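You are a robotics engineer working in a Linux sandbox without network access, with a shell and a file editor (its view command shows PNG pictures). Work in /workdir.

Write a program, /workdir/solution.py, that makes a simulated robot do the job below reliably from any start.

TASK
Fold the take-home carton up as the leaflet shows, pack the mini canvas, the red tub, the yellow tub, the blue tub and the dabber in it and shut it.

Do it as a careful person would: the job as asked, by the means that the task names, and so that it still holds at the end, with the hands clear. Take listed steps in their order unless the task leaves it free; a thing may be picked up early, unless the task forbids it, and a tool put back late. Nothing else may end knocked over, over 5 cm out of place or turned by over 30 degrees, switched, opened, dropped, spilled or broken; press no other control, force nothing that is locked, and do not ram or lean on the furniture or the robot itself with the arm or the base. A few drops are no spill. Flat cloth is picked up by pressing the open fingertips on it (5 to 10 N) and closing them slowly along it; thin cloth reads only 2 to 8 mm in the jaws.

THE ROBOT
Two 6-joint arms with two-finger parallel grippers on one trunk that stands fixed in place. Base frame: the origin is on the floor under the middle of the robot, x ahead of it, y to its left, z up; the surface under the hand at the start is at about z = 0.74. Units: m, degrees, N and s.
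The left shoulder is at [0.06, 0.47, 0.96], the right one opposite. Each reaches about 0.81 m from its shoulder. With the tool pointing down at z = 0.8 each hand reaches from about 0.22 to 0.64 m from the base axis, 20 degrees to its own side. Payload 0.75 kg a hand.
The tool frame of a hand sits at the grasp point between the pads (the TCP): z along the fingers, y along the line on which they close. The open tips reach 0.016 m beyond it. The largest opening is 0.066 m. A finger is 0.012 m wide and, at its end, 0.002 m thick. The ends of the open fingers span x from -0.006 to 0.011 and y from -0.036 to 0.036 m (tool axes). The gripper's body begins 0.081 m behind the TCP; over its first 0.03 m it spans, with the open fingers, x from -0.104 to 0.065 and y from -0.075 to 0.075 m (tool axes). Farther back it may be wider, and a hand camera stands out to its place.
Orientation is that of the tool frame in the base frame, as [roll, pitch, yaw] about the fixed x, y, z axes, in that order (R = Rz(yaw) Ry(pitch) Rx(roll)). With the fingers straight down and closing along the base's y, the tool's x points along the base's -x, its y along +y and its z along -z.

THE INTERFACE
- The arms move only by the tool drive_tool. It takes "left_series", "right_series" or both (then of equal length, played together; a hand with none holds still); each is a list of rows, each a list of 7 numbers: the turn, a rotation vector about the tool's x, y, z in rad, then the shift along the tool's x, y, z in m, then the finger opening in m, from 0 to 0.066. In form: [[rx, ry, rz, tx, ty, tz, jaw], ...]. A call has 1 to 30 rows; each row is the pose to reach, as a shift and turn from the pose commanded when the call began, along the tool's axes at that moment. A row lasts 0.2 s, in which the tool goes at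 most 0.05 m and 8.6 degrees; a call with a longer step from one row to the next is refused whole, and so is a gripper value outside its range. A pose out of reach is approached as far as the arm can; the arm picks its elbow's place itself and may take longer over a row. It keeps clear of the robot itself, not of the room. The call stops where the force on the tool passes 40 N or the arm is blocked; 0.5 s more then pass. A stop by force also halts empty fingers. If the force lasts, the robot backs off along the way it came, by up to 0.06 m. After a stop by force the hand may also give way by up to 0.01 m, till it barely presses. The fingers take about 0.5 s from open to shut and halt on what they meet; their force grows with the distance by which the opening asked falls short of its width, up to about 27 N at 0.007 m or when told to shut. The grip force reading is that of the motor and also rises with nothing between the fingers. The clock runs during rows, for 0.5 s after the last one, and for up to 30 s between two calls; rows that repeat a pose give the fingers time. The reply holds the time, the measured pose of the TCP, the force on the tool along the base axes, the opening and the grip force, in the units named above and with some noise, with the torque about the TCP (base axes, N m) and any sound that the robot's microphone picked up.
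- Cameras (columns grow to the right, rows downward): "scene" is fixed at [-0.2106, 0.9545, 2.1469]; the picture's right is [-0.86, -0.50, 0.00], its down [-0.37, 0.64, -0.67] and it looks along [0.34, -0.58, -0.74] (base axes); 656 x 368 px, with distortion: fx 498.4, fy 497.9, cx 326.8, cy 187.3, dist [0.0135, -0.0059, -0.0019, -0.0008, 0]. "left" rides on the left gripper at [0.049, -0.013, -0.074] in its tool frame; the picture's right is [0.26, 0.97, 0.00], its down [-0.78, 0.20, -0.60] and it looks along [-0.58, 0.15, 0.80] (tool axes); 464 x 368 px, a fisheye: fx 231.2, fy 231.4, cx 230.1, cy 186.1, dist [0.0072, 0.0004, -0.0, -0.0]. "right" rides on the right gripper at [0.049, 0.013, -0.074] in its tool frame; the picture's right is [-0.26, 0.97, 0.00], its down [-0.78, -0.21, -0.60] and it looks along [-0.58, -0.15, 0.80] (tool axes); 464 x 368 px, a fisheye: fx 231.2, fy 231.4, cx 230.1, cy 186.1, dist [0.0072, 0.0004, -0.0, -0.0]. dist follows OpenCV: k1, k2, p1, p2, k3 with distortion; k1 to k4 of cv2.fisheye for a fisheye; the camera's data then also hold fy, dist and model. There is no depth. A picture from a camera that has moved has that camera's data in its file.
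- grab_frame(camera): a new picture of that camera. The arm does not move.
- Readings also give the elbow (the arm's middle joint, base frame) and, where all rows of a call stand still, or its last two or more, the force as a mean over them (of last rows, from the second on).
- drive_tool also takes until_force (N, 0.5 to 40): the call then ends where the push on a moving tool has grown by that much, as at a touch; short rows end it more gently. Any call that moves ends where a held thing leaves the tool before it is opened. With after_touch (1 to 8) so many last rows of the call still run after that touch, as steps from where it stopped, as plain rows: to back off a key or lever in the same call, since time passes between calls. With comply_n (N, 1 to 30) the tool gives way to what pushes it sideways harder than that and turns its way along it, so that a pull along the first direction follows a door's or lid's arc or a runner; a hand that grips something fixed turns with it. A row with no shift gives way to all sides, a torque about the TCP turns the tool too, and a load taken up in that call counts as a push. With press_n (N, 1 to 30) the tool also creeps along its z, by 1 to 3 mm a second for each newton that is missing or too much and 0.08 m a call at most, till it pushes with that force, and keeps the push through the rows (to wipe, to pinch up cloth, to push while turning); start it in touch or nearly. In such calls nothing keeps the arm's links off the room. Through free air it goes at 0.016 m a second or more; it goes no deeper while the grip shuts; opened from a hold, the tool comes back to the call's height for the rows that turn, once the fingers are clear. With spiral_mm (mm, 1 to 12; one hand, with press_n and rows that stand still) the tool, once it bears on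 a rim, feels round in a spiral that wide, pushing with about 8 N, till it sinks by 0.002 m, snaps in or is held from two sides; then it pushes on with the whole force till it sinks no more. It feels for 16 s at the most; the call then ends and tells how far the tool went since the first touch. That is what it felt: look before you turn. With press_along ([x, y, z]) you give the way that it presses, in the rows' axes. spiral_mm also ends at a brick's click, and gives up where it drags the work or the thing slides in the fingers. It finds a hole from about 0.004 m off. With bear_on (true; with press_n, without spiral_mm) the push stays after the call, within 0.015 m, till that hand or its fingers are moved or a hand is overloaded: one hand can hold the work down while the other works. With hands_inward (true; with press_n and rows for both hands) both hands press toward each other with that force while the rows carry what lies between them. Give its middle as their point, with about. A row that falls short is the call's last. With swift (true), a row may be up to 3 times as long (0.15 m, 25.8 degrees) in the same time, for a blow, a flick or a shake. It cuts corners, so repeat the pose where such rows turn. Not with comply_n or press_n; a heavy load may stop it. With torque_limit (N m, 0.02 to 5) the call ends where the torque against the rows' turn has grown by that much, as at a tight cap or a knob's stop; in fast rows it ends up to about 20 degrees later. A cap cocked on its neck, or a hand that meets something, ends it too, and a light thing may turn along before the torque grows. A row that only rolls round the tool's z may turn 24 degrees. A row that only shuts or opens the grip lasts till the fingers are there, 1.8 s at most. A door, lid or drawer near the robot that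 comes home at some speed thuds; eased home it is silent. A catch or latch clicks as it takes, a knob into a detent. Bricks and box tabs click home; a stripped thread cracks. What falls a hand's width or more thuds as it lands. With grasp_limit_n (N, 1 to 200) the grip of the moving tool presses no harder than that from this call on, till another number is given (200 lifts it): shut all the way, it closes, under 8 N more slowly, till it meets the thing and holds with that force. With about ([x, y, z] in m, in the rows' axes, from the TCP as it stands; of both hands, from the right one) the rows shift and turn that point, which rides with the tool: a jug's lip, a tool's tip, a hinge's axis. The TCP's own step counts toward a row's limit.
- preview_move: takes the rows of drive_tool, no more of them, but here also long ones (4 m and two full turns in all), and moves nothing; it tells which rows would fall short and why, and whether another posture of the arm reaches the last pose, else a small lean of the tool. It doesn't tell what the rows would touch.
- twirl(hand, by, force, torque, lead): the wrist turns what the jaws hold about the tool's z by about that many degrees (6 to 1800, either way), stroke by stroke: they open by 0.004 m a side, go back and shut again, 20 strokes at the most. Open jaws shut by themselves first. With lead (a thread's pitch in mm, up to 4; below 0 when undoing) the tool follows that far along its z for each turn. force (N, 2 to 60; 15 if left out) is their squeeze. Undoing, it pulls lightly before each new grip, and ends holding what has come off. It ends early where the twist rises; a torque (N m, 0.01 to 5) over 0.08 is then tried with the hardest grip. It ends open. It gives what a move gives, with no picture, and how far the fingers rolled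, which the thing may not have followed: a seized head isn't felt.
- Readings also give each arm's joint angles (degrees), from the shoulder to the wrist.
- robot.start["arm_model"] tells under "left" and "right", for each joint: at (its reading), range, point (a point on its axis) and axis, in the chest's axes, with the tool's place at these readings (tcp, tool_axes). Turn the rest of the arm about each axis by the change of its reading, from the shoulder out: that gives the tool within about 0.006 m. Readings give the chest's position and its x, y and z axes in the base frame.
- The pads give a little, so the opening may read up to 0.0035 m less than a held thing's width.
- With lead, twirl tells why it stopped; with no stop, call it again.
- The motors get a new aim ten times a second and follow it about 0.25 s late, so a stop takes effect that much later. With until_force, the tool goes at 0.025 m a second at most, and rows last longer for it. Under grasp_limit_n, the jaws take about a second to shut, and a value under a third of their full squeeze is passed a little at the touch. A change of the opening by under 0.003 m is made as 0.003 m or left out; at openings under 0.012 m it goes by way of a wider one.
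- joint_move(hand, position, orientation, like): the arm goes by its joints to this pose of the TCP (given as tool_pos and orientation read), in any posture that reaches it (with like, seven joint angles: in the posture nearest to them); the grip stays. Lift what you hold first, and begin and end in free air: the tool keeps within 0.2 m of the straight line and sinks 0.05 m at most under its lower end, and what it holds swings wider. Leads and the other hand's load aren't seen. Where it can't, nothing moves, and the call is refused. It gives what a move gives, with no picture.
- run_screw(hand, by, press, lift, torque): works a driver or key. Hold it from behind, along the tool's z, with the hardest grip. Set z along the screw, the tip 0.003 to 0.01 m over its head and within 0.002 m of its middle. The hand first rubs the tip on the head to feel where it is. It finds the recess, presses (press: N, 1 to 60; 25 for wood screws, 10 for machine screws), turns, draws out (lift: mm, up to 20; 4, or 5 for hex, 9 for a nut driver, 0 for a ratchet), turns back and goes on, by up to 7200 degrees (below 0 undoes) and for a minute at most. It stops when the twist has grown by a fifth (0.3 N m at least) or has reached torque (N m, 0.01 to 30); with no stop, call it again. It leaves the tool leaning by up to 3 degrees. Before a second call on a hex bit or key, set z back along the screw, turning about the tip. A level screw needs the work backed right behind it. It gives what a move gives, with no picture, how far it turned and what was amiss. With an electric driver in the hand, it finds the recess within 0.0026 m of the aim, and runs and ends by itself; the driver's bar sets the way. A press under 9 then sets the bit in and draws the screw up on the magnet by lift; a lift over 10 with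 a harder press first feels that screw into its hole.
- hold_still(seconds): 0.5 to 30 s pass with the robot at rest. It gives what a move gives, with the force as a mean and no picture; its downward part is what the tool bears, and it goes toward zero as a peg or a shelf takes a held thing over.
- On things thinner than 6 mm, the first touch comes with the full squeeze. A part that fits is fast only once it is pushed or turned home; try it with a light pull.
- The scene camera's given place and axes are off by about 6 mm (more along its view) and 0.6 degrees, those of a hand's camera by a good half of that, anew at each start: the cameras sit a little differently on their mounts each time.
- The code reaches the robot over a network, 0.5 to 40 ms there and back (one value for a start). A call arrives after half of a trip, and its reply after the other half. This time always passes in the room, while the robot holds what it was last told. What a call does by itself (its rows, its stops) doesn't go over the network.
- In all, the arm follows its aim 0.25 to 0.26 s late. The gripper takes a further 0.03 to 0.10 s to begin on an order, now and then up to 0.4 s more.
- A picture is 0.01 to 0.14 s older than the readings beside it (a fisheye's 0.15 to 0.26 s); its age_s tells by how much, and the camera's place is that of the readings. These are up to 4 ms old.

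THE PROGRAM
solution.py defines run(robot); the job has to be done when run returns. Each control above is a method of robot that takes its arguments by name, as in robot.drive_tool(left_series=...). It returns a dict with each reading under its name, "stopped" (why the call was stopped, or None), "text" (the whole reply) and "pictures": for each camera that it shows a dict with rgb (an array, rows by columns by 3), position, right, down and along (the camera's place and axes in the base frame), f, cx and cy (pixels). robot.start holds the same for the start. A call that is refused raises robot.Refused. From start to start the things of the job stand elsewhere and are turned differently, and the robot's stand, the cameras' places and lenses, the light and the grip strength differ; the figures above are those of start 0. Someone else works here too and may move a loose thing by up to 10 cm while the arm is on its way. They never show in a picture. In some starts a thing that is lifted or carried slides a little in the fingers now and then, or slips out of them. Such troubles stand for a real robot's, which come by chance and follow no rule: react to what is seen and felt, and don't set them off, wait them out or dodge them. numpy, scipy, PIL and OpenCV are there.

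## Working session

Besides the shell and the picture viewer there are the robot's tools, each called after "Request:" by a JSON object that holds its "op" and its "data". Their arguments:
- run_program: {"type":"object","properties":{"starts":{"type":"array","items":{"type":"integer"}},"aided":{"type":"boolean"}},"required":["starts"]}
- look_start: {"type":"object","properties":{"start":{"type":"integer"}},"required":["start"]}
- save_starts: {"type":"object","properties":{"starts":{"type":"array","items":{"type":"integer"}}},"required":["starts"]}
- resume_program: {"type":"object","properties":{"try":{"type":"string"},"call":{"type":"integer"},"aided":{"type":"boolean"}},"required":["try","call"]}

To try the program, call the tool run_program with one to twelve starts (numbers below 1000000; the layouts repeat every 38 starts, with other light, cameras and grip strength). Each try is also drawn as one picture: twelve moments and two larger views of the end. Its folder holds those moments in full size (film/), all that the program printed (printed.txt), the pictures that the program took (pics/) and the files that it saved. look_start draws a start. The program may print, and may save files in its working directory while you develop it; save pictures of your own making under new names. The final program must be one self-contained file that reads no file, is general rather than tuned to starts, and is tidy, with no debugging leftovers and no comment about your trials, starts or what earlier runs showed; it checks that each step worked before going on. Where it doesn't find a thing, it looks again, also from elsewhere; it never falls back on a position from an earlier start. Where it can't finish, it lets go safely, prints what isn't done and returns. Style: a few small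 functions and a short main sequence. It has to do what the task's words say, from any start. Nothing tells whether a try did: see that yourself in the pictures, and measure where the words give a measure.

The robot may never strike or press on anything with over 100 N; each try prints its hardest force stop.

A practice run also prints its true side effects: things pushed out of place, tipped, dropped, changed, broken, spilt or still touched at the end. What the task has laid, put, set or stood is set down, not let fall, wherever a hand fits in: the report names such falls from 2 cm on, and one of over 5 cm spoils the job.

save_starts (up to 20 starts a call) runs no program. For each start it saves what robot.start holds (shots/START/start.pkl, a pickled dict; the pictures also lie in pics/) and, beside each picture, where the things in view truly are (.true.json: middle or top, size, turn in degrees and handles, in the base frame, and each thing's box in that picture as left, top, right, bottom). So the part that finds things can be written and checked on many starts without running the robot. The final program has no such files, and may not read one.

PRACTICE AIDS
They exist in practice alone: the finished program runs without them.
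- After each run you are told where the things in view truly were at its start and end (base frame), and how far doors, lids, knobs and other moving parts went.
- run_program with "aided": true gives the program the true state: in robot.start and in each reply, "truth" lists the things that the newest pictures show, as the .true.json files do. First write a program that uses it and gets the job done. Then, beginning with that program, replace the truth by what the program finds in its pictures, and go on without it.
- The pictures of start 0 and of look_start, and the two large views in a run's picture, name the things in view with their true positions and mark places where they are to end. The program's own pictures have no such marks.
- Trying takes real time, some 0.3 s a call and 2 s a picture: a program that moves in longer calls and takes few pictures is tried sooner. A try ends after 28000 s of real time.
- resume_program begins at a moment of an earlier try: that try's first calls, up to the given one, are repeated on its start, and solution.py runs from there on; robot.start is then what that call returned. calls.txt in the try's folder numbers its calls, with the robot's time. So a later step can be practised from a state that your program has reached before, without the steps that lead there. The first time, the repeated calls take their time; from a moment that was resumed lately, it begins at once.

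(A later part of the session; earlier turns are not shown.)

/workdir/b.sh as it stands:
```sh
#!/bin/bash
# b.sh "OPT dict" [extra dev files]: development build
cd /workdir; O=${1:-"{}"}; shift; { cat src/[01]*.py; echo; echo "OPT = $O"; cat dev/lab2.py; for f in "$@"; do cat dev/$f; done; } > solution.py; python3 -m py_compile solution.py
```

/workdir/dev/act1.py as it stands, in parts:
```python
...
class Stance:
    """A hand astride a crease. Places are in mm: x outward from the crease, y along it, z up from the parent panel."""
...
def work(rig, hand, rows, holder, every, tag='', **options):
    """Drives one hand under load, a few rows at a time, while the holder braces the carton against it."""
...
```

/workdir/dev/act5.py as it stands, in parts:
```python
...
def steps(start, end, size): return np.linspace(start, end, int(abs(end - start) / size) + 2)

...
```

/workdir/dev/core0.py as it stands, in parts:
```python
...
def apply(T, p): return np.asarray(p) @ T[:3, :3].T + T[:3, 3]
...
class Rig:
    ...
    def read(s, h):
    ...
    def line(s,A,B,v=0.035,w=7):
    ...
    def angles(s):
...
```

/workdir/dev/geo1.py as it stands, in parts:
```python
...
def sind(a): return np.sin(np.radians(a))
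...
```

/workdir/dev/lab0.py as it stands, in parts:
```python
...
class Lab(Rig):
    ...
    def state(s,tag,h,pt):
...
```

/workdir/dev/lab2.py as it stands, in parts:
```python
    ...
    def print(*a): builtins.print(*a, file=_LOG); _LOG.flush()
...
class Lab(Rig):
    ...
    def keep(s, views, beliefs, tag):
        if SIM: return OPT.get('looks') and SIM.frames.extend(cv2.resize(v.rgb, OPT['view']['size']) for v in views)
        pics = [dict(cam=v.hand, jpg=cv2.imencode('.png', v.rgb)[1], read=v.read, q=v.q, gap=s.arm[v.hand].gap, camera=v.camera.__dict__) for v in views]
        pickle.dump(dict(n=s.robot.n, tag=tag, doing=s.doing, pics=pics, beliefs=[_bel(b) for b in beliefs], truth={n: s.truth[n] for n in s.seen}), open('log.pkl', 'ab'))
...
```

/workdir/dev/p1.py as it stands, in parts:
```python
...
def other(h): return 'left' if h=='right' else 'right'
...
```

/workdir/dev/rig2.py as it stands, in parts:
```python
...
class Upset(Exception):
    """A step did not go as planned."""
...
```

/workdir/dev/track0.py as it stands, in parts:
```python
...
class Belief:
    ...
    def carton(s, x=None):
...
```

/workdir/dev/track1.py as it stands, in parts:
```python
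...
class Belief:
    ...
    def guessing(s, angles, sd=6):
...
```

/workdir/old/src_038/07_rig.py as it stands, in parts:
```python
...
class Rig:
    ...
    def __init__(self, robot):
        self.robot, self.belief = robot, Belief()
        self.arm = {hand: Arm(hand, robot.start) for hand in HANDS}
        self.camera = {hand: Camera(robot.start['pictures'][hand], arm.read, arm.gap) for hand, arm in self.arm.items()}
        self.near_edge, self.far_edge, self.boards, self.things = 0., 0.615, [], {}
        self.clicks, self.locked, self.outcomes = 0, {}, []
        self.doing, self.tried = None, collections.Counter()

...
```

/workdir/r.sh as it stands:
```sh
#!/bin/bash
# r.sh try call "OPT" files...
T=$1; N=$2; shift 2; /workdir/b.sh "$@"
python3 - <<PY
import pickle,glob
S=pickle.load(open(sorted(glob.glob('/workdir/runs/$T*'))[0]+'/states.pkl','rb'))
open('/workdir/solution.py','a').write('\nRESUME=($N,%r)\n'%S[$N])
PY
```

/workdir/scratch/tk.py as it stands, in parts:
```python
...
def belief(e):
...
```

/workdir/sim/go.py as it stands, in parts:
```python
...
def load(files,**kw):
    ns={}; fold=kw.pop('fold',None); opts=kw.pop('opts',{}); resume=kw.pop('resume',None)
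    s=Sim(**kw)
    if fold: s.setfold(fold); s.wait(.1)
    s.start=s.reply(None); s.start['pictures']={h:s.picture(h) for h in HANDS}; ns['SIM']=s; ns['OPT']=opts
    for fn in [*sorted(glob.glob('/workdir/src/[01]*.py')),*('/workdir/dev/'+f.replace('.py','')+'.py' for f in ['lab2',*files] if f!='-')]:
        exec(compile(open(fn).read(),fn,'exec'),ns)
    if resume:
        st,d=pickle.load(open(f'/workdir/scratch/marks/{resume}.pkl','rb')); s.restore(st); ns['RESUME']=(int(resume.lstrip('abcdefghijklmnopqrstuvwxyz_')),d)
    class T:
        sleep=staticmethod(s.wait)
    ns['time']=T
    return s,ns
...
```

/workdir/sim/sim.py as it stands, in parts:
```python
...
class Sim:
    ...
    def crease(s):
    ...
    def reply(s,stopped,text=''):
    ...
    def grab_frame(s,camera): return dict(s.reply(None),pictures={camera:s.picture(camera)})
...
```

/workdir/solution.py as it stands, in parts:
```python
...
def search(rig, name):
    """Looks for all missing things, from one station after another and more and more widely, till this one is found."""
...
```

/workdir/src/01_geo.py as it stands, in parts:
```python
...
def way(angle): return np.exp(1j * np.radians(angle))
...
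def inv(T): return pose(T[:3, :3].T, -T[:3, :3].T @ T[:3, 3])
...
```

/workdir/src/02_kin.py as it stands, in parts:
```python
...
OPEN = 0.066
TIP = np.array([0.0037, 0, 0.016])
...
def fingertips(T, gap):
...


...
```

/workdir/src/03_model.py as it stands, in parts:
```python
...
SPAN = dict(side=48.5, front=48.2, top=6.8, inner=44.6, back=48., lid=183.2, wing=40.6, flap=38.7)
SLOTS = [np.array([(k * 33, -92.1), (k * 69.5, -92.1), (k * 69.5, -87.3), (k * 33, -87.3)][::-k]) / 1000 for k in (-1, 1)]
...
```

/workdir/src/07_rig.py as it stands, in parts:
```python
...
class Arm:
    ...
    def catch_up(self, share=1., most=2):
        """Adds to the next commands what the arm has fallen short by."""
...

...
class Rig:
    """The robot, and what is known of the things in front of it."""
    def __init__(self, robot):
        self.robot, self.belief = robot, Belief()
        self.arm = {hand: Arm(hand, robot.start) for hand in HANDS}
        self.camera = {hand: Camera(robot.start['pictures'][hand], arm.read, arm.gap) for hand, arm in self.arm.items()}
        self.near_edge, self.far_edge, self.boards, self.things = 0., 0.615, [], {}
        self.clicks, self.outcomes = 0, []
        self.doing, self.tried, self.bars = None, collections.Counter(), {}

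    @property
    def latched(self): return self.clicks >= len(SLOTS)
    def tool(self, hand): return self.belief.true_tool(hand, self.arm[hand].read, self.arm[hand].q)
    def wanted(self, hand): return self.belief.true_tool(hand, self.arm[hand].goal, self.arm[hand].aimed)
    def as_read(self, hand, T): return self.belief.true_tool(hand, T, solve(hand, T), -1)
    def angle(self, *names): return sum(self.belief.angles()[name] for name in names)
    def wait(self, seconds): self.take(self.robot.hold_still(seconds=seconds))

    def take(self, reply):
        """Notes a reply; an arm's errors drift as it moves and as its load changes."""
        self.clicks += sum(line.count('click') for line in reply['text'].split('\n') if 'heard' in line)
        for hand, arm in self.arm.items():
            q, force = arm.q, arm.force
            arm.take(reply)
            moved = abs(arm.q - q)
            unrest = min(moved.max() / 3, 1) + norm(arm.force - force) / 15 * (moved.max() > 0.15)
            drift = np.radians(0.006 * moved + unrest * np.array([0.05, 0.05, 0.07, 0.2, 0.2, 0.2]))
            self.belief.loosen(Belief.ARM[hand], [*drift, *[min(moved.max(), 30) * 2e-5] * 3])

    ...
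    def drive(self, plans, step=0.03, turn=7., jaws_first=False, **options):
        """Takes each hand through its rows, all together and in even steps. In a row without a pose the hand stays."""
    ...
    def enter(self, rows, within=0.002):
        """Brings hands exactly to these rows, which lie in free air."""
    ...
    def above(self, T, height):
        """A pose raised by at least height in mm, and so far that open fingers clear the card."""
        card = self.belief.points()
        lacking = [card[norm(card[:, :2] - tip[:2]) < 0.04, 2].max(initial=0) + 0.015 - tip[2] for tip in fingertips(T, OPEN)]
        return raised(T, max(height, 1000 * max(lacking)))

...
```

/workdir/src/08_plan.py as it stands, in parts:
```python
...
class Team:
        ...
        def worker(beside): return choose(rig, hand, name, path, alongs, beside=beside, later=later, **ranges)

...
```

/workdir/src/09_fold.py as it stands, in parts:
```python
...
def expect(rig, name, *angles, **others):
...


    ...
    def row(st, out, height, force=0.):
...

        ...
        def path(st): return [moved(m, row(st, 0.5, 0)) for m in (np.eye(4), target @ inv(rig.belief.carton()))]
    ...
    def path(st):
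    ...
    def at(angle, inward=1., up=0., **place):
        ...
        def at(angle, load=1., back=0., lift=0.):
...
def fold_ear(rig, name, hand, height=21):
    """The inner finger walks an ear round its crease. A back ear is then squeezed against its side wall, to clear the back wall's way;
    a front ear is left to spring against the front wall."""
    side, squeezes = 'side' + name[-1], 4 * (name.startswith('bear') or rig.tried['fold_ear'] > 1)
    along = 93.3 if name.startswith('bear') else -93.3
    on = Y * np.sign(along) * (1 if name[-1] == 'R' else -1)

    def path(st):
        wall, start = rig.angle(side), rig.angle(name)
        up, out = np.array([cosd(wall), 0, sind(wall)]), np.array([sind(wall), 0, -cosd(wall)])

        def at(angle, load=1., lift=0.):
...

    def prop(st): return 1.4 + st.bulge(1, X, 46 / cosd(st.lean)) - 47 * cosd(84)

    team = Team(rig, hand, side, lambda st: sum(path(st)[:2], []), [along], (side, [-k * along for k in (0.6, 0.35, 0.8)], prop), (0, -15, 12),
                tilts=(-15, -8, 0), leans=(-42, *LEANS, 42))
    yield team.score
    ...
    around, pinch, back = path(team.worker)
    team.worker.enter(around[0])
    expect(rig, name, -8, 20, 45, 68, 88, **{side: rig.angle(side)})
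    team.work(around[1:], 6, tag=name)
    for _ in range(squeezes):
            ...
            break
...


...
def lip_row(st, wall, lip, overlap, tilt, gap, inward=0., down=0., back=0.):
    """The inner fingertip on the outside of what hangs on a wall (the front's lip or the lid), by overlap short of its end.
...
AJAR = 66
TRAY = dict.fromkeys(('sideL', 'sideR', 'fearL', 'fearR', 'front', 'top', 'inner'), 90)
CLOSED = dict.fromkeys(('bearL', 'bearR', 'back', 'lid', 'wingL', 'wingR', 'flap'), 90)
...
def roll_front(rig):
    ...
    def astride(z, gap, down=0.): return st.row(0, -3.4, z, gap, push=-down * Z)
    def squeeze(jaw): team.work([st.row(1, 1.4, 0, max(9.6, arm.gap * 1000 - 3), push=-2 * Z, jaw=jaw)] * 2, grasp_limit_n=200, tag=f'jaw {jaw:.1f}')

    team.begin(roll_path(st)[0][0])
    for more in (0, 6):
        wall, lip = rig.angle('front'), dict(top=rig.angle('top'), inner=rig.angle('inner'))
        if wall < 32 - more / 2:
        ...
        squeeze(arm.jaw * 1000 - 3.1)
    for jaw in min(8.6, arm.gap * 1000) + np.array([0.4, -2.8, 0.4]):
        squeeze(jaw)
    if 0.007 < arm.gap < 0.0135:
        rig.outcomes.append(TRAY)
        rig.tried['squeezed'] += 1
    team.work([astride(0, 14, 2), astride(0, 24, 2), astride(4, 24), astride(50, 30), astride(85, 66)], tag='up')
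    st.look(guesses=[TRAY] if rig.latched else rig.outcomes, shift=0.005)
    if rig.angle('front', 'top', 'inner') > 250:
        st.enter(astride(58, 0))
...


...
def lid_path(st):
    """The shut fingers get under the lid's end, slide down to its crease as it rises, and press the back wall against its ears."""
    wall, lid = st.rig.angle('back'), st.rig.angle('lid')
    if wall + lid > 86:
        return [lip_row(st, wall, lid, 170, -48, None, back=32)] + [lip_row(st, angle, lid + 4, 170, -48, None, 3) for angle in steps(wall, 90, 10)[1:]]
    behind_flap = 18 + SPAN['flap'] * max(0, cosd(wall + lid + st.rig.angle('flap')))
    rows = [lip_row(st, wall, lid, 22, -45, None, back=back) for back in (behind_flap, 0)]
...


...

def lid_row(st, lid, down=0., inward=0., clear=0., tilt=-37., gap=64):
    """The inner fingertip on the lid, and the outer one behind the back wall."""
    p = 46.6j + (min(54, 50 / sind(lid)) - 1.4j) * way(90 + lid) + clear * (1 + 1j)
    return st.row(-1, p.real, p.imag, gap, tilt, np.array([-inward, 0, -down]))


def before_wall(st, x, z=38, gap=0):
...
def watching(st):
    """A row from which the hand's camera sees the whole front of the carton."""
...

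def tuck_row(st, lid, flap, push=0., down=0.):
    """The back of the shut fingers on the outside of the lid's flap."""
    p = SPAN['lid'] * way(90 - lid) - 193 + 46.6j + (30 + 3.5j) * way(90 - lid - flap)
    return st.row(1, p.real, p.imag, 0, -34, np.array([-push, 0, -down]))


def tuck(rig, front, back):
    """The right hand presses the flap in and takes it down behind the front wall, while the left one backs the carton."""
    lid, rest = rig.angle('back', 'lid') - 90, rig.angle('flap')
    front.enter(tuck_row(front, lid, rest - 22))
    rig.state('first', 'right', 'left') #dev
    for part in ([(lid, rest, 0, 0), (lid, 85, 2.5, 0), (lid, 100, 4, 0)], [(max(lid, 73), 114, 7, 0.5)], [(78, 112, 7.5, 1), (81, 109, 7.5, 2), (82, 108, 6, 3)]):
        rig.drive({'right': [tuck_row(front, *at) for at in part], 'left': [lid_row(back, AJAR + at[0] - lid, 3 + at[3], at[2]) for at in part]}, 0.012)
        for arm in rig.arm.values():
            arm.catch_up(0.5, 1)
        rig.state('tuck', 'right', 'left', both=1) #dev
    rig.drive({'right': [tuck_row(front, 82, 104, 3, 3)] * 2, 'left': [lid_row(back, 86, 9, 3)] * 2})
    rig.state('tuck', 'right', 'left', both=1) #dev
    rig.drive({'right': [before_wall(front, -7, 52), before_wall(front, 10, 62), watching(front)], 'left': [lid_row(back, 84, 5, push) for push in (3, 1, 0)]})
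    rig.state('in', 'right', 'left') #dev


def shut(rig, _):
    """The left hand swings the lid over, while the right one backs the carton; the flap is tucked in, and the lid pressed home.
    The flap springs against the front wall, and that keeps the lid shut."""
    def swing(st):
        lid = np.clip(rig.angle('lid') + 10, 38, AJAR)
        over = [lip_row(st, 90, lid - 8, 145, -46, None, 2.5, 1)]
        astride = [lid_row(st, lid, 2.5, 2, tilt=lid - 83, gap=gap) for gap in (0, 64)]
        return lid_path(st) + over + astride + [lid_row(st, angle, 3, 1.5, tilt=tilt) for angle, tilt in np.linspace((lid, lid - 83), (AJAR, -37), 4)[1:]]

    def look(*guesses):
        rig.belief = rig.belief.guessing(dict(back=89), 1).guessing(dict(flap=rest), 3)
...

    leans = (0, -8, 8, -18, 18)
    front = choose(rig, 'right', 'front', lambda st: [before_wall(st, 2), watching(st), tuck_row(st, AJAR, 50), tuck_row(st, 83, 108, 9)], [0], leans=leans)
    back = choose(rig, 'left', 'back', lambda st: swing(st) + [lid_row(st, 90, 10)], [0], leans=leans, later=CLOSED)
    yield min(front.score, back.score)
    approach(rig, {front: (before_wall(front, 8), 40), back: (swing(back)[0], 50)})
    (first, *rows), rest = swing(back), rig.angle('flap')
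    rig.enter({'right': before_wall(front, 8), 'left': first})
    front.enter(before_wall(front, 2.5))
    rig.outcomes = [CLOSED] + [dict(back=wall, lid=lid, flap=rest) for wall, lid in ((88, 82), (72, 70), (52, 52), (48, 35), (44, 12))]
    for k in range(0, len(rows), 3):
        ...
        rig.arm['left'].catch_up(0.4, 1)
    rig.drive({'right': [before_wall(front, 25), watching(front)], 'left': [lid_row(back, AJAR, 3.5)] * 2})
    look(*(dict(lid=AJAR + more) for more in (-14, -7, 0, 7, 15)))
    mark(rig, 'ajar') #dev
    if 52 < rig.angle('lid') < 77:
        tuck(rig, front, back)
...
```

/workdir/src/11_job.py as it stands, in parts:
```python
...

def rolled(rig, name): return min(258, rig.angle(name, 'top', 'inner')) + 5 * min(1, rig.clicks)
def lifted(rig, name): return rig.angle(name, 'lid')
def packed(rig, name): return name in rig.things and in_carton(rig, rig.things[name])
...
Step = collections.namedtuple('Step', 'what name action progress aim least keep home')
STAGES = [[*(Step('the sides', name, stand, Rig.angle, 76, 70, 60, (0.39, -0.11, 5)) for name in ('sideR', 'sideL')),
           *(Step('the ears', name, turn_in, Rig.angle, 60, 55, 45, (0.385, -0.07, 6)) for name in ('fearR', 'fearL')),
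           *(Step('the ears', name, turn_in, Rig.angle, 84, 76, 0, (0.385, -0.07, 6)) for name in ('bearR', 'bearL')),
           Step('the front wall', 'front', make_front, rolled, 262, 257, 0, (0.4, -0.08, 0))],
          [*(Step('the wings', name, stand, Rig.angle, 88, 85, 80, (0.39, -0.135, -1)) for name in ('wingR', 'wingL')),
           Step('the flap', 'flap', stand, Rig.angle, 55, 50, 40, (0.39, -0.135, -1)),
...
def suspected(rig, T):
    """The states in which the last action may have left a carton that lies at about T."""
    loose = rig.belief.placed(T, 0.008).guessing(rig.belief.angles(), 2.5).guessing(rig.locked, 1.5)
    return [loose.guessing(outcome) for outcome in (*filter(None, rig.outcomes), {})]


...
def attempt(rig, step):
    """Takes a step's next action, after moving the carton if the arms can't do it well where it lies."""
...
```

```bash
cd /workdir; cat > scratch/ed.py <<'E'
def sub(f, a, b, n=1):
    f='/workdir/src/'+f if '/' not in f else f
    s=open(f).read(); assert s.count(a)>=1, (f,a); assert n==0 or s.count(a)==n, (f,a,s.count(a)); open(f,'w').write(s.replace(a,b))
E
python3 - <<'E'
import sys; sys.path.insert(0,'scratch')
from ed import sub
F,R,J='09_fold.py','07_rig.py','11_job.py'
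sub(R,"self.clicks, self.outcomes = 0, []","self.clicks, self.locked, self.outcomes = 0, {}, []")
sub(R,"""    @property
    def latched(self): return self.clicks >= len(SLOTS)
""","")
sub(R,'''        """Notes a reply; an arm's errors drift as it moves and as its load changes."""
        self.clicks += sum(line.count('click') for line in reply['text'].split('\\n') if 'heard' in line)
''','''        """Notes a reply. The tabs' clicks tell that the tray is locked; an arm's errors drift as it moves and as its load changes."""
        self.clicks += sum(line.count('click') for line in reply['text'].split('\\n') if 'heard' in line)
        if self.clicks >= len(SLOTS):
            self.locked = TRAY
''')
sub(F,"""    for jaw in min(8.6, arm.gap * 1000) + np.array([0.4, -2.8, 0.4]):
        squeeze(jaw)
    if 0.007 < arm.gap < 0.0135:
        rig.outcomes.append(TRAY)
        rig.tried['squeezed'] += 1
""","""    if 7 < min(squeeze(jaw) for jaw in min(8.6, arm.gap * 1000) + np.array([0.4, -2.8, 0.4])) < 10.5:
        rig.outcomes.append(TRAY)
        rig.tried['squeezed'] += 1
""")
sub(F,"""    def squeeze(jaw): team.work([st.row(1, 1.4, 0, max(9.6, arm.gap * 1000 - 3), push=-2 * Z, jaw=jaw)] * 2, grasp_limit_n=200, tag=f'jaw {jaw:.1f}')
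""","""
    def squeeze(jaw):
        team.work([st.row(1, 1.4, 0, max(9.6, arm.gap * 1000 - 3), push=-2 * Z, jaw=jaw)] * 2, grasp_limit_n=200, tag=f'jaw {jaw:.1f}')
        return arm.gap * 1000
""")
sub(F,"""    st.look(guesses=[TRAY] if rig.latched else rig.outcomes, shift=0.005)
    if rig.angle('front', 'top', 'inner') > 250:""","""    if rig.locked:
        return
    st.look(guesses=rig.outcomes, shift=0.005)
    if rig.angle('front', 'top', 'inner') > 250:""")
sub(J,"def rolled(rig, name): return min(258, rig.angle(name, 'top', 'inner')) + 5 * min(1, rig.clicks)\n",
      "def stood(rig, name): return rig.angle(name) + 10 * (max(rig.angle(ear + name[-1]) for ear in ('fear', 'bear')) > 30)\n"
      "def rolled(rig, name): return bool(rig.locked) or rig.tried['squeezed'] > 2 and rig.angle(name, 'top', 'inner') > 250\n")
sub(J,"name, stand, Rig.angle, 76, 70, 60, (0.39, -0.11, 5))","name, stand, stood, 76, 70, 68, (0.39, -0.11, 5))")
sub(J,"make_front, rolled, 262, 257, 0,","make_front, rolled, 1, 1, 0,")
sub(J,""".guessing(rig.belief.angles(), 2.5).guessing(rig.locked, 1.5)
    return [loose.guessing(outcome) for outcome""",""".guessing(rig.belief.angles(), 2.5)
    return [loose.guessing(outcome).guessing(rig.locked, 1.5) for outcome""")
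# B, C, D
sub(F,"""    if wall + lid > 86:
        return [lip_row(st, wall, lid, 170, -48, None, back=32)] + [lip_row(st, angle, lid + 4, 170, -48, None, 3) for angle in steps(wall, 90, 10)[1:]]
""","")
sub(F,'''def lid_row(st, lid, down=0., inward=0., clear=0., tilt=-37., gap=64):
    """The inner fingertip on the lid, and the outer one behind the back wall."""
    p = 46.6j + (min(54, 50 / sind(lid)) - 1.4j) * way(90 + lid) + clear * (1 + 1j)
    return st.row(-1, p.real, p.imag, gap, tilt, np.array([-inward, 0, -down]))
''','''def lid_row(st, lid, down=0., inward=0., clear=0., gap=64, wall=90):
    """The inner fingertip on the lid, and the outer one behind the back wall."""
    p = 46.6 * way(wall) + (min(54, 50 / sind(lid)) - 1.4j) * way(wall + lid) + clear * (1 + 1j)
    return st.row(-1, p.real, p.imag, gap, np.interp(lid, [38, 52, AJAR], [-45, -43, -37]), np.array([-inward, 0, -down]))


def swing_path(st):
    """Brings the lid over till it is ajar, with the fingers astride its crease. Only a lid that already stands up leaves them room
    to be open from the start."""
    wall, lid = st.rig.angle('back'), max(38, st.rig.angle('lid'))
    if st.rig.angle('back', 'lid') > 84:
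        rows = [lid_row(st, st.rig.angle('lid'), clear=24, wall=wall)]
        rows += [lid_row(st, lid, inward - 1, inward, wall=angle) for angle, inward in np.linspace((wall, 1), (90, 3), 5)]
    else:
        rows = lid_path(st) + [lip_row(st, 90, lid - 8, 145, -46, None, 2.5, 1)] + [lid_row(st, lid, 2.5, 2, gap=gap) for gap in (0, 64)]
    return rows + [lid_row(st, angle, 3, 1.5) for angle in np.linspace(lid, AJAR, 4)[1:]]
''')
sub(F,'''def tuck_row(st, lid, flap, push=0., down=0.):
    """The back of the shut fingers on the outside of the lid's flap."""
    p = SPAN['lid'] * way(90 - lid) - 193 + 46.6j + (30 + 3.5j) * way(90 - lid - flap)
''','''def tuck_row(st, lid, flap, radius=30, push=0., down=0.):
    """The back of the shut fingers on the outside of the lid's flap."""
    p = SPAN['lid'] * way(90 - lid) - 193 + 46.6j + (radius + 3.5j) * way(90 - lid - flap)
''')
s=open('src/'+F).read(); a=s.index("def tuck(rig, front, back):"); b=s.index("    def look(*guesses):")
s=s[:a]+'''def tuck(rig, front, back):
    """The right hand presses the flap in and takes it down behind the front wall, while the left one backs the carton."""
    lid, rest = rig.angle('back', 'lid') - 90, rig.angle('flap')
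    front.enter(tuck_row(front, lid, rest - 22, 32))
    rig.state('first', 'right', 'left') #dev
    rig.drive({'right': [tuck_row(front, lid, *at) for at in ((rest, 32), (85, 37, 2.5), (102, 41, 4))]}, 0.012)
    rig.state('tuck', 'right', 'left', both=1) #dev
    for part in ([(max(lid, 73), 114, 36, 7, 0.5)], [(78, 112, 32, 7.5, 1), (81, 109, 30, 7.5, 2), (82, 108, 30, 6, 3)]):
        rig.arm['right'].catch_up(0.5, 1)
        rig.drive({'right': [tuck_row(front, *at) for at in part], 'left': [lid_row(back, AJAR + at[0] - lid, 3 + at[4], at[3]) for at in part]}, 0.012)
        rig.state('tuck', 'right', 'left', both=1) #dev
        if (rig.tool('right') - rig.wanted('right'))[2, 3] > 0.009:
            raise Upset('the flap has met the top of the front wall')
        rig.arm['left'].catch_up(0.5, 1)
    rig.outcomes += [CLOSED, dict(back=88, lid=82, flap=rest)]
    rig.drive({'right': [tuck_row(front, 82, 104, 30, 3, 3)] * 2, 'left': [lid_row(back, 86, 9, 3)] * 2})
    rig.state('tuck', 'right', 'left', both=1) #dev
    rig.drive({'right': [before_wall(front, -7, 52), before_wall(front, 10, 62), watching(front)], 'left': [lid_row(back, 84, 5, push) for push in (3, 1, 0)]})
    rig.state('in', 'right', 'left') #dev


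def shut(rig, _):
    """The left hand swings the lid over, while the right one backs the carton; the flap is tucked in, and the lid pressed home.
    The flap springs against the front wall, and that keeps the lid shut."""
'''+s[b:]
open('src/'+F,'w').write(s)
sub(F,"tuck_row(st, 83, 108, 9)]","tuck_row(st, 83, 108, push=9)]")
sub(F,"lambda st: swing(st) + [lid_row","lambda st: swing_path(st) + [lid_row")
sub(F,"back: (swing(back)[0], 50)","back: (swing_path(back)[0], 50)")
sub(F,"rest = swing(back), rig","rest = swing_path(back), rig")
sub(F,"rig.outcomes = [CLOSED] + [dict(back=wall, lid=lid, flap=rest) for wall, lid in ((88, 82), (72, 70), (52, 52), (48, 35), (44, 12))]",
      "rig.outcomes = [dict(back=wall, lid=lid, flap=rest) for wall, lid in ((72, 70), (52, 52), (48, 35), (44, 12))]")
sub(F,"'left': [lid_row(back, AJAR, 3.5)] * 2})","'left': [lid_row(back, AJAR, down) for down in (3.5, 0.5)]})")
sub(F,"if 52 < rig.angle('lid') < 77:","if 48 < rig.angle('lid') < 77:")
E
sed -n '/^def shut/,$p' src/09_fold.py
```

```text
def shut(rig, _):
    """The left hand swings the lid over, while the right one backs the carton; the flap is tucked in, and the lid pressed home.
    The flap springs against the front wall, and that keeps the lid shut."""
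    def look(*guesses):
        rig.belief = rig.belief.guessing(dict(back=89), 1).guessing(dict(flap=rest), 3)
        rig.check(*HANDS, guesses=guesses, shift=0.004)
        for st in (front, back):
            st.locate(rig.belief.frames())

    leans = (0, -8, 8, -18, 18)
    front = choose(rig, 'right', 'front', lambda st: [before_wall(st, 2), watching(st), tuck_row(st, AJAR, 50), tuck_row(st, 83, 108, push=9)], [0], leans=leans)
    back = choose(rig, 'left', 'back', lambda st: swing_path(st) + [lid_row(st, 90, 10)], [0], leans=leans, later=CLOSED)
    yield min(front.score, back.score)
    approach(rig, {front: (before_wall(front, 8), 40), back: (swing_path(back)[0], 50)})
    (first, *rows), rest = swing_path(back), rig.angle('flap')
    rig.enter({'right': before_wall(front, 8), 'left': first})
    front.enter(before_wall(front, 2.5))
    rig.outcomes = [dict(back=wall, lid=lid, flap=rest) for wall, lid in ((72, 70), (52, 52), (48, 35), (44, 12))]
    for k in range(0, len(rows), 3):
        rig.drive({'left': rows[k:k + 3]})
        rig.state('swing', 'left', 'right') #dev
        if (rig.tool('left') - rig.wanted('left'))[2, 3] > 0.012:
            rig.drive({'left': [lid_row(back, 40, clear=clear) for clear in (0, 10, 40)]})
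            raise Upset('the lid is blocked')
        rig.arm['left'].catch_up(0.4, 1)
    rig.drive({'right': [before_wall(front, 25), watching(front)], 'left': [lid_row(back, AJAR, down) for down in (3.5, 0.5)]})
    look(*(dict(lid=AJAR + more) for more in (-14, -7, 0, 7, 15)))
    mark(rig, 'ajar') #dev
    if 48 < rig.angle('lid') < 77:
        tuck(rig, front, back)
        look(dict(lid=85, flap=92), dict(lid=77, flap=85), dict(lid=80, flap=50))
    if rig.angle('lid', 'flap') > 160:
        rig.drive({'left': [lid_row(back, 90, 6), lid_row(back, 90, 10)]})
        rig.state('home', 'left') #dev
        rig.wait(5)
    rig.drive({'left': [lid_row(back, min(88, rig.angle('lid')), clear=clear) for clear in (3, 15, 45)]})
    rig.state('off', 'left') #dev
```

```bash
cd /workdir; python3 - <<'E'
import sys; sys.path.insert(0,'scratch')
from ed import sub
F='09_fold.py'
sub(F,"(min(54, 50 / sind(lid)) - 1.4j) * way(wall + lid)","(np.interp(lid, [AJAR, 90], [54, 50]) - 1.4j) * way(wall + lid)")
sub(F,"np.interp(lid, [38, 52, AJAR], [-45, -43, -37])","np.interp(lid, [38, AJAR], [-45, -37])")
sub('dev/lab2.py',"cv2.imencode('.png', v.rgb)[1]","cv2.imencode('.jpg', v.rgb, [cv2.IMWRITE_JPEG_QUALITY, 93])[1]")
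sub(F,"    team.worker.enter(around[0])\n    expect(rig, name, -8,","    team.worker.enter(around[0])\n    rig.state('enter', hand) #dev\n    expect(rig, name, -8,")
E
cat > dev/t_ear.py <<'E'
def snap(g, tag):
    ims = [g.robot.grab_frame(camera=c)['pictures'][c]['rgb'] for c in ('right', 'left')]
    cv2.imwrite(f'snap_{g.robot.n}_{tag}.jpg', np.hstack(ims)[..., ::-1])
_enter = Stance.enter
def enter(self, row):
    g = self.rig; C = g.belief.carton()
    print(' angles', {n: round(g.angle(n)) for n in ('sideR', 'fearR')}, 'goal', (apply(inv(C) @ row[0], TIP) * 1000).round(0), 'from', (apply(inv(C) @ g.tool(self.hand), TIP) * 1000).round(0), row[1])
    snap(g, 'before')
    g.drive({self.hand: [row]}, jaws_first=True, grasp_limit_n=200); g.state('down', self.hand, other(self.hand), both=1); snap(g, 'down')
    g.arm[self.hand].catch_up(); print(' trim', g.arm[self.hand].trim.round(1))
    g.drive({self.hand: [row]}); g.state('again', self.hand); snap(g, 'again')
Stance.enter = enter
def main(g):
    step = STAGES[0][2]; g.tried = collections.Counter()
    attempt(g, step)
E
grep -n "mark" runs/043_start14/log.txt | sed -n '1,30p' | tr '\n' ' '; cat scratch/looks.py | head -20
```

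```text
4:== mark 6 sideR 11:== mark 18 sideR 26:== mark 51 sideR 55:== mark 104 sideR 65:== mark 120 sideL 72:== mark 130 sideL 97:== mark 171 sideL 108:== mark 191 sideL 119:== mark 211 fearR 126:== mark 221 fearR 135:== mark 236 fearR 144:== mark 251 fearR 155:== mark 269 fearR 166:== mark 287 fearR 177:== mark 304 fearL 187:== mark 317 fearL 197:== mark 333 bearR 204:== mark 343 bearR 216:== mark 361 bearL 223:== mark 371 bearL 234:== mark 389 front 256:== mark 427 front 265:== mark 440 front 274:== mark 456 front 311:== mark 502 front 324:== mark 518 front 334:== mark 530 front 355:== mark 554 wingR 366:== mark 571 wingR 377:== mark 581 wingR exec(open('/workdir/scratch/nw.py').read())
run=sys.argv[1]; ns=[int(a) for a in sys.argv[2:]]; ims=[]
for e in rd(run):
    if e['n'] in ns:
        vs=[mkview(p) for p in e['pics']]
        best=max((revive(Belief,b).seeing(vs) for b in e['beliefs']),key=lambda b:b.score)
        for v in vs:
            B=best.fitted(v); ims.append(overlay(v,B,f"{e['n']} {v.hand} {B.share:.2f}"))
sheet(ims,3)
```

```bash
cd /workdir; (timeout 1200 python3 sim/go.py - "**layout(8),off=1,mu_f=.7,mu_c=.45,opts=dict(log=1,nopack=1)" > scratch/full1.txt 2>&1 &) ; sleep 5; ./r.sh 043_start14 221 "dict(log=1)" t_ear.py; cat scratch/full1.txt | head
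```

```text
(no output)
```

Request:
{"op": "resume_program", "data": {"try": "043_start14", "call": 221, "aided": true}}

```text
start 14: the program ran to its end; ended at 306 s after 23 calls; force stops 2, the hardest at 40 N; side effects: none; picture: runs/044_start14/film.png
truly, at the start (base frame, m): take-home carton middle [0.345, -0.093, 0.741], turned 7.0 degrees; mini canvas middle [0.345, -0.439, 0.754], turned 101.0 degrees; take-home carton inside top [0.344, -0.092, 0.743], turned 7.0 degrees; red tub middle [0.287, 0.366, 0.756], turned -84.0 degrees; yellow tub middle [0.359, 0.374, 0.756], turned -44.0 degrees; blue tub middle [0.43, 0.381, 0.756], turned -4.0 degrees; dabber middle [0.459, -0.423, 0.754], turned -169.0 degrees; take-home carton front wall middle [0.36, -0.213, 0.741], turned to -0.0 degrees (shut 90.0, open 0.0); take-home carton left side middle [0.23, -0.108, 0.741], turned to 0.0 degrees (shut 90.0, open 0.0); take-home carton wall top middle [0.363, -0.24, 0.741], turned to -0.0 degrees (shut 90.0, open 0.0); take-home carton left front ear middle [0.245, -0.229, 0.741], turned to -0.0 degrees (shut 90.0, open 0.0); take-home carton inner wall middle [0.367, -0.267, 0.741], turned to 0.0 degrees (shut 90.0, open 0.0); take-home carton right side middle [0.459, -0.079, 0.741], turned to 0.0 degrees (shut 90.0, open 0.0); take-home carton lid middle [0.315, 0.141, 0.741], turned to 0.0 degrees (shut 90.0, open 0.0); take-home carton right lid wing middle [0.419, 0.158, 0.741], turned to 0.0 degrees (shut 90.0, open 0.0); take-home carton lid flap middle [0.301, 0.251, 0.741], turned to 0.0 degrees (shut 90.0, open 0.0)
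truly, at the end (base frame, m): take-home carton middle [0.382, -0.078, 0.742], turned 3.0 degrees; mini canvas middle [0.345, -0.439, 0.754], turned 101.0 degrees; take-home carton inside top [0.382, -0.076, 0.743], turned 3.0 degrees; red tub middle [0.287, 0.366, 0.756], turned -84.0 degrees; yellow tub middle [0.359, 0.374, 0.756], turned -44.0 degrees; blue tub middle [0.43, 0.381, 0.756], turned -4.0 degrees; dabber middle [0.459, -0.423, 0.754], turned -169.0 degrees; tub board middle [0.366, 0.383, 0.749], turned -84.0 degrees; take-home carton lid flap middle [0.362, 0.269, 0.742], turned to 0.0 degrees (shut 90.0, open 0.0); take-home carton left front ear middle [0.29, -0.205, 0.765], turned to -11.9 degrees (shut 90.0, open 0.0); take-home carton inner wall middle [0.393, -0.253, 0.742], turned to -0.2 degrees (shut 90.0, open 0.0); canvas board middle [0.404, -0.428, 0.749], turned 101.0 degrees; take-home carton wall top middle [0.391, -0.226, 0.742], turned to -0.3 degrees (shut 90.0, open 0.0); take-home carton front wall middle [0.389, -0.198, 0.742], turned to 0.2 degrees (shut 90.0, open 0.0); take-home carton lid middle [0.369, 0.158, 0.742], turned to -0.0 degrees (shut 90.0, open 0.0); take-home carton left lid wing middle [0.263, 0.155, 0.742], turned to 0.0 degrees (shut 90.0, open 0.0)
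truly, parts that move: take-home carton front wall turns from 90 (shut) to 0 (open) degrees: -0 at the start, -0 to 0.5 on the way, 0.2 at the end; take-home carton left side turns from 90 (shut) to 0 (open) degrees: 0 at the start, 0 to 147.2 on the way, 84.1 at the end; take-home carton wall top turns from 90 (shut) to 0 (open) degrees: -0 at the start, -0.3 to -0 on the way, -0.3 at the end; take-home carton left front ear turns from 90 (shut) to 0 (open) degrees: -0 at the start, -29.4 to 0.1 on the way, -11.9 at the end; take-home carton inner wall turns from 90 (shut) to 0 (open) degrees: 0 at the start, -0.2 to 0 on the way, -0.2 at the end; take-home carton right side turns from 90 (shut) to 0 (open) degrees: 0 at the start, 0 to 143 on the way, 76.6 at the end; take-home carton lid turns from 90 (shut) to 0 (open) degrees: 0 at the start, -0.1 to 1.1 on the way, -0 at the end; take-home carton right lid wing turns from 90 (shut) to 0 (open) degrees: 0 at the start, 0 to 1.3 on the way, 1.3 at the end
```

```bash
cd /workdir; cat runs/044_start14/log.txt | cut -c1-220; ls runs/044_start14; python3 - <<'E'
import cv2,glob,numpy as np
fs=sorted(glob.glob('runs/044_start14/snap_*.jpg'))
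cv2.imwrite('scratch/a.png',np.vstack([cv2.imread(f) for f in fs]))
E
```

```text
== mark 221 fearR
ACT fearR fold_ear 10.4
 stances sideR r along -93 lean 18 tilt -8 side -1 score 10.4; sideR l along 33 lean -30 tilt 12 side -1 score 10.8;
 see 224 rl 0.86 0.84x128 0.86x263 mm+8
 see 226 r 0.80 0.80x127 
 angles {'sideR': 81, 'fearR': -5} goal [ 131. -128.   18.] from [ 126. -121.   43.] 0.012
 #229 down | r [130 -122  20] e[-1 5 2] F[2 2 16] gap 14.3/14 | l [70 32 6] e[-2 -4 0] F[-5 6 18] gap 0.0/25 | sideL=84 bearL=-12 sideR=35 fearR=-3 bearR=-3 | [0.386, -0.081, 0.741] 6.0 0
 trim [-0.3  0.1  0.2 -1.  -0.2  0.4]
 #232 again | r [130 -122  19] e[-1 5 2] F[2 4 18] gap 14.3/15 | | [0.386, -0.081, 0.741] 6.0 0
 #234 enter | r [130 -122  19] e[-1 5 2] F[2 4 18] gap 14.3/15 | | [0.386, -0.081, 0.741] 6.0 0
 #235 fearR | r [85 -127  11] e[-6 -4 -13] F[10 4 -5] gap 45.6/0 | hold 15 | sideR=64 | [0.385, -0.081, 0.741] 4.0 0
 #236 fearR | r [80 -74 21] e[-1 -6 -4] F[-7 -7 2] gap 35.4/0 | hold 19 | sideR=83 | [0.385, -0.081, 0.741] 4.0 0
 see 242 lr 0.82 0.89x227 0.82x434 sideL-4 mm+8
  -> 242 t=302 [ 0.39  -0.078] 3
== mark 242 end
calls.txt
film
film.png
log.pkl
log.txt
pics
printed.txt
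snap_228_before.jpg
snap_231_down.jpg
snap_234_again.jpg
solution.py
states.pkl
```

View /workdir/scratch/a.png

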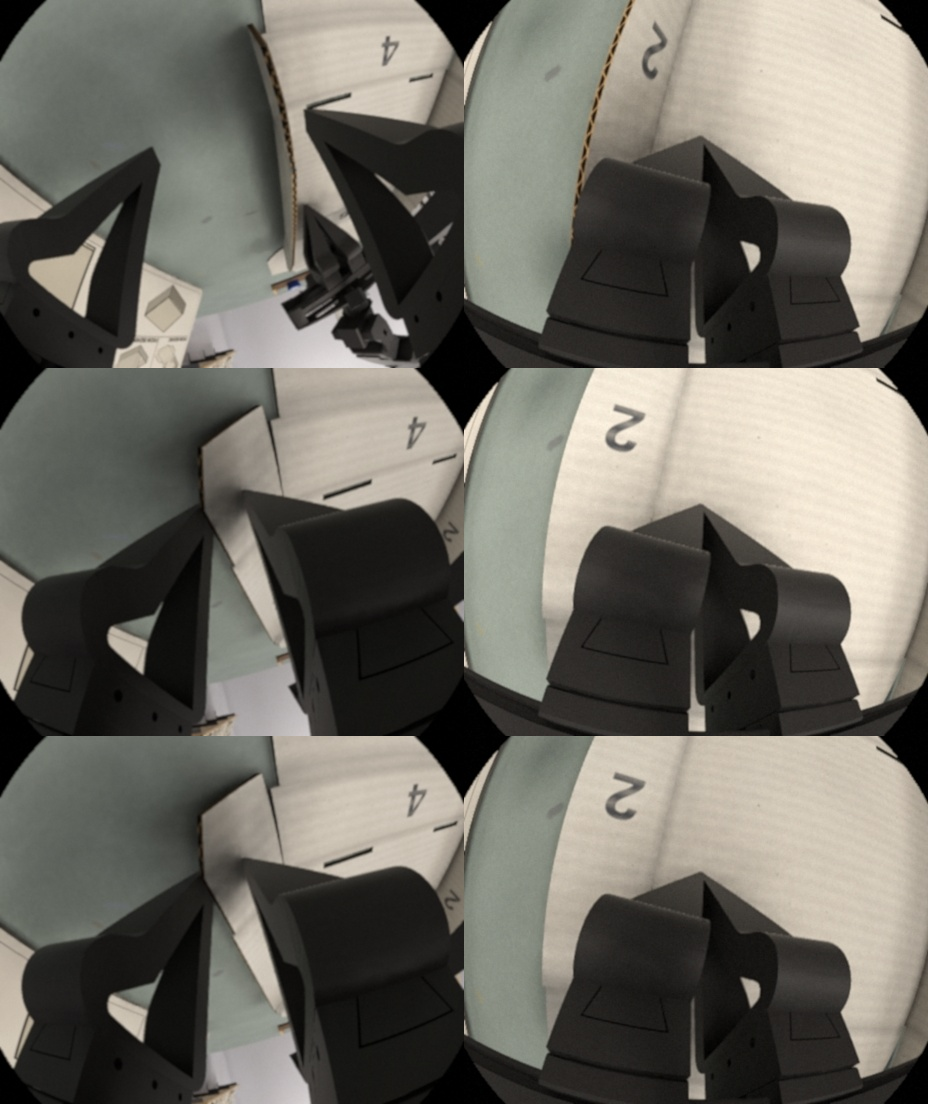

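```bash
cd /workdir; python3 - <<'E'
import sys; sys.path.insert(0,'scratch')
from ed import sub
F='09_fold.py'
sub('07_rig.py','''        """A pose raised by at least height in mm, and so far that open fingers clear the card."""''','''        """A pose raised by at least height in mm, and so far that open fingers clear the card even if the arm sags."""''')
sub('07_rig.py',".max(initial=0) + 0.015 - tip[2] for tip in fingertips(T, OPEN)]",".max(initial=0) + 0.03 - tip[2] for tip in fingertips(T, OPEN)]")
sub(F,"4 * (name.startswith('bear') or rig.tried['fold_ear'] > 1)","4 * (name.startswith('bear') or rig.tried['fold_ear'] > 1 and rig.angle(name) > 30)")
E
grep -n "\.above(" src/*.py | cut -c1-170; grep -E '^ACT|^MOVE|GAVEUP|DONE|UPSET|FINISHED|ERROR|Error' scratch/full1.txt | tr '\n' ';' | cut -c1-1500; sed -n 1,70p src/02_kin.py
```

```text
src/07_rig.py:230:            clear = self.above(T, 0)
src/08_plan.py:96:    rig.travel({stance.hand: rig.above(row[0], height) for stance, (row, height) in places.items()})
src/10_pack.py:91:        rig.travel({hand: rig.above(taking(rig, hand, name, lean)[1], height)})
src/10_pack.py:123:    rig.travel({hand: rig.above(putting(rig, hand, name, lean)[1], 65)})
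ACT sideR lift 3.5;ACT sideR lay 8.1;MOVE carry [ 0.39 -0.11] 15;ACT sideL lift 4.9;ACT sideL lay 11.8;ACT fearR fold_ear 8.1;ACT fearL fold_ear 7.9;ACT bearR fold_ear 6.8;MOVE carry [ 0.405 -0.05 ] -4;ACT bearL fold_ear 4.6;ACT front lift 13.0;ACT front crease_lip 5.7;ACT front roll_front 10.3;DONE 0 294;MOVE carry [ 0.37  -0.135] -1;ACT wingR lift 4.9;ACT wingR lay 10.3;ACT wingL lift 4.4;ACT wingL lay 5.0;ACT flap lift 5.7;ACT flap lay 8.4;DONE 1 464;MOVE carry [ 0.385 -0.085] 0;ACT back lift_lid 11.6;ACT back raise_back 9.6;DONE 2 514;ACT lid shut 13.6;DONE 4 545;FINISHED;
# ---------------------------------------------------------------- The arms' build

SHOULDER = {'left': np.array([0.06, 0.47, 0.96]), 'right': np.array([0.06, -0.47, 0.96])}
UPPER, KINK, FORE, HAND = np.hypot(0.3, 0.06), np.degrees(np.arctan(0.2)), 0.3, 0.1997
TOOL = np.array([[0, 0, 1], [0, 1, 0], [-1, 0, 0.]])
SENSE = {'left': np.array([-1, 1, 1, -1, 1, -1]), 'right': np.ones(6)}
JOINT_RANGE = np.array([[-174, -103, 22, -174, -104, -174], [174, 69, 177, 174, 125, 174]])
OPEN = 0.066
TIP = np.array([0.0037, 0, 0.016])
FINGER = np.array([(-1.2, 0, 16), (8.6, 0, 16), (8.6, 2.2, 16), (21, 18, -28), (28, 27, -50), (19, 28, -52), (16, 26, -76),
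                   (19, 8, -89), (-27, 0, -60)]) / 1000
BULK = np.array([(0, y, -92, 23) for y in (-56, -28, 0, 28, 56)]
                + [(-76, 0, -120, 33), (-35, 0, -120, 33), (42, -10, -88, 24), (42, 10, -88, 24), (0, 0, -160, 36), (0, 0, -200, 40)]) / 1000


def chain(hand, q):
    """The tool's pose at these joint angles, and each joint's point and axis."""
    waist, shoulder = rot(Z, q[0]), SHOULDER[hand]
    elbow = shoulder + waist @ rot(Y, q[1] + KINK) @ Z * UPPER
    fore = waist @ rot(Y, q[1] + q[2] - 90)
    wrist, rolled = elbow + fore[:, 0] * FORE, fore @ rot(X, q[3])
    last = rolled @ rot(Y, q[4]) @ rot(X, q[5])
    return (pose(last @ TOOL, wrist + last[:, 0] * HAND), np.array([shoulder, shoulder, elbow, wrist, wrist, wrist]),
            np.array([Z, waist[:, 1], waist[:, 1], fore[:, 0], rolled[:, 1], last[:, 0]]))


def to_wrist(hand, T):
    return T[:3, 3] - HAND * T[:3, 2] - SHOULDER[hand]


def solve(hand, T):
    """The joint angles that bring the tool to a pose, or as near as the stretched arm gets."""
    d = to_wrist(hand, T)
    waist = np.degrees(np.arctan2(d[1], d[0]))
    bend = np.degrees(np.arccos(np.clip((d @ d - UPPER ** 2 - FORE ** 2) / (2 * UPPER * FORE), -1, 0.987)))
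    lean = np.degrees(np.arctan2(np.hypot(d[0], d[1]), d[2])) - np.angle(UPPER + FORE * way(bend), deg=True)
    M = (rot(Z, waist) @ rot(Y, lean + bend - 90)).T @ T[:3, :3] @ TOOL.T
    wrist = np.degrees([np.arctan2(M[1, 0], -M[2, 0]), np.arccos(np.clip(M[0, 0], -1, 1)), np.arctan2(M[0, 1], M[0, 2])])
    return np.array([waist, lean - KINK, bend + KINK, *wrist])


def jacobian(hand, q):
    """The tool's turn and shift for each joint's turn, and for a plain shift."""
    T, points, axes = chain(hand, q)
    return np.block([[axes.T, np.zeros((3, 3))], [np.cross(axes, T[:3, 3] - points).T, np.eye(3)]])


def fingertips(T, gap):
    return apply(T, [TIP - Y * gap / 2, TIP + Y * gap / 2])


def balls(hand, T):
    """Centres and radii of spheres that cover a gripper's body and its forearm."""
    elbow, wrist = chain(hand, solve(hand, T))[1][2:4]
    return np.vstack([apply(T, BULK[:, :3]), np.linspace(elbow, wrist, 6)[:-1]]), np.r_[BULK[:, 3], [0.04] * 5]


def comfort(hand, poses):
    """How many degrees the arm has left to its nearest limit on its way through these poses."""
    q = np.unwrap([solve(hand, T) for T in poses], period=360, axis=0).T
    beyond = np.clip(norm([to_wrist(hand, T) for T in poses]) - 0.604, 0, None)
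    return np.min([70 - q[1], (q[2] - 25) / 2 - 300 * beyond, (176 - q[2]) / 2, q[4] - 12, 126 - q[4], *(175 - abs(q[[3, 5]])) / 2])
```

```bash
cd /workdir; cat > final.py <<'E'
"""Builds the final solution.py from src, without the development lines."""
import glob, re, sys
text = ''.join(open(f).read() for f in sorted(glob.glob('/workdir/src/[01]*.py')))
text = ''.join(l for l in text.splitlines(True) if not l.rstrip().endswith('#dev'))
text = re.sub(r""", tag=(f?'[^']*'|name)""", '', text)
text = re.sub(r'\n{4,}', '\n\n\n', text).rstrip() + '\n'
assert not re.search(r'\btag\b|#dev|truth|\.state\(|\bmark\(|debug', text), re.findall(r'.*(?:\btag\b|#dev|truth|\.state\(|\bmark\(|debug).*', text)
open(sys.argv[1] if len(sys.argv) > 1 else '/workdir/solution.py', 'w').write(text)
compile(text, 'solution.py', 'exec'); print(len(text.splitlines()), 'lines', len(text), 'chars')
E
python3 final.py scratch/final_try.py; python3 -m pyflakes scratch/final_try.py 2>&1 | head; grep -n "print(" scratch/final_try.py; ./b.sh "dict(log=1,until=1700)"; cp -r src old/src_045
```

```text
1770 lines 95872 chars
python3.13: No module named pyflakes
1769:        print(f'Stopped: {why}. Not done:', ', '.join(dict.fromkeys(to_do)))
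```

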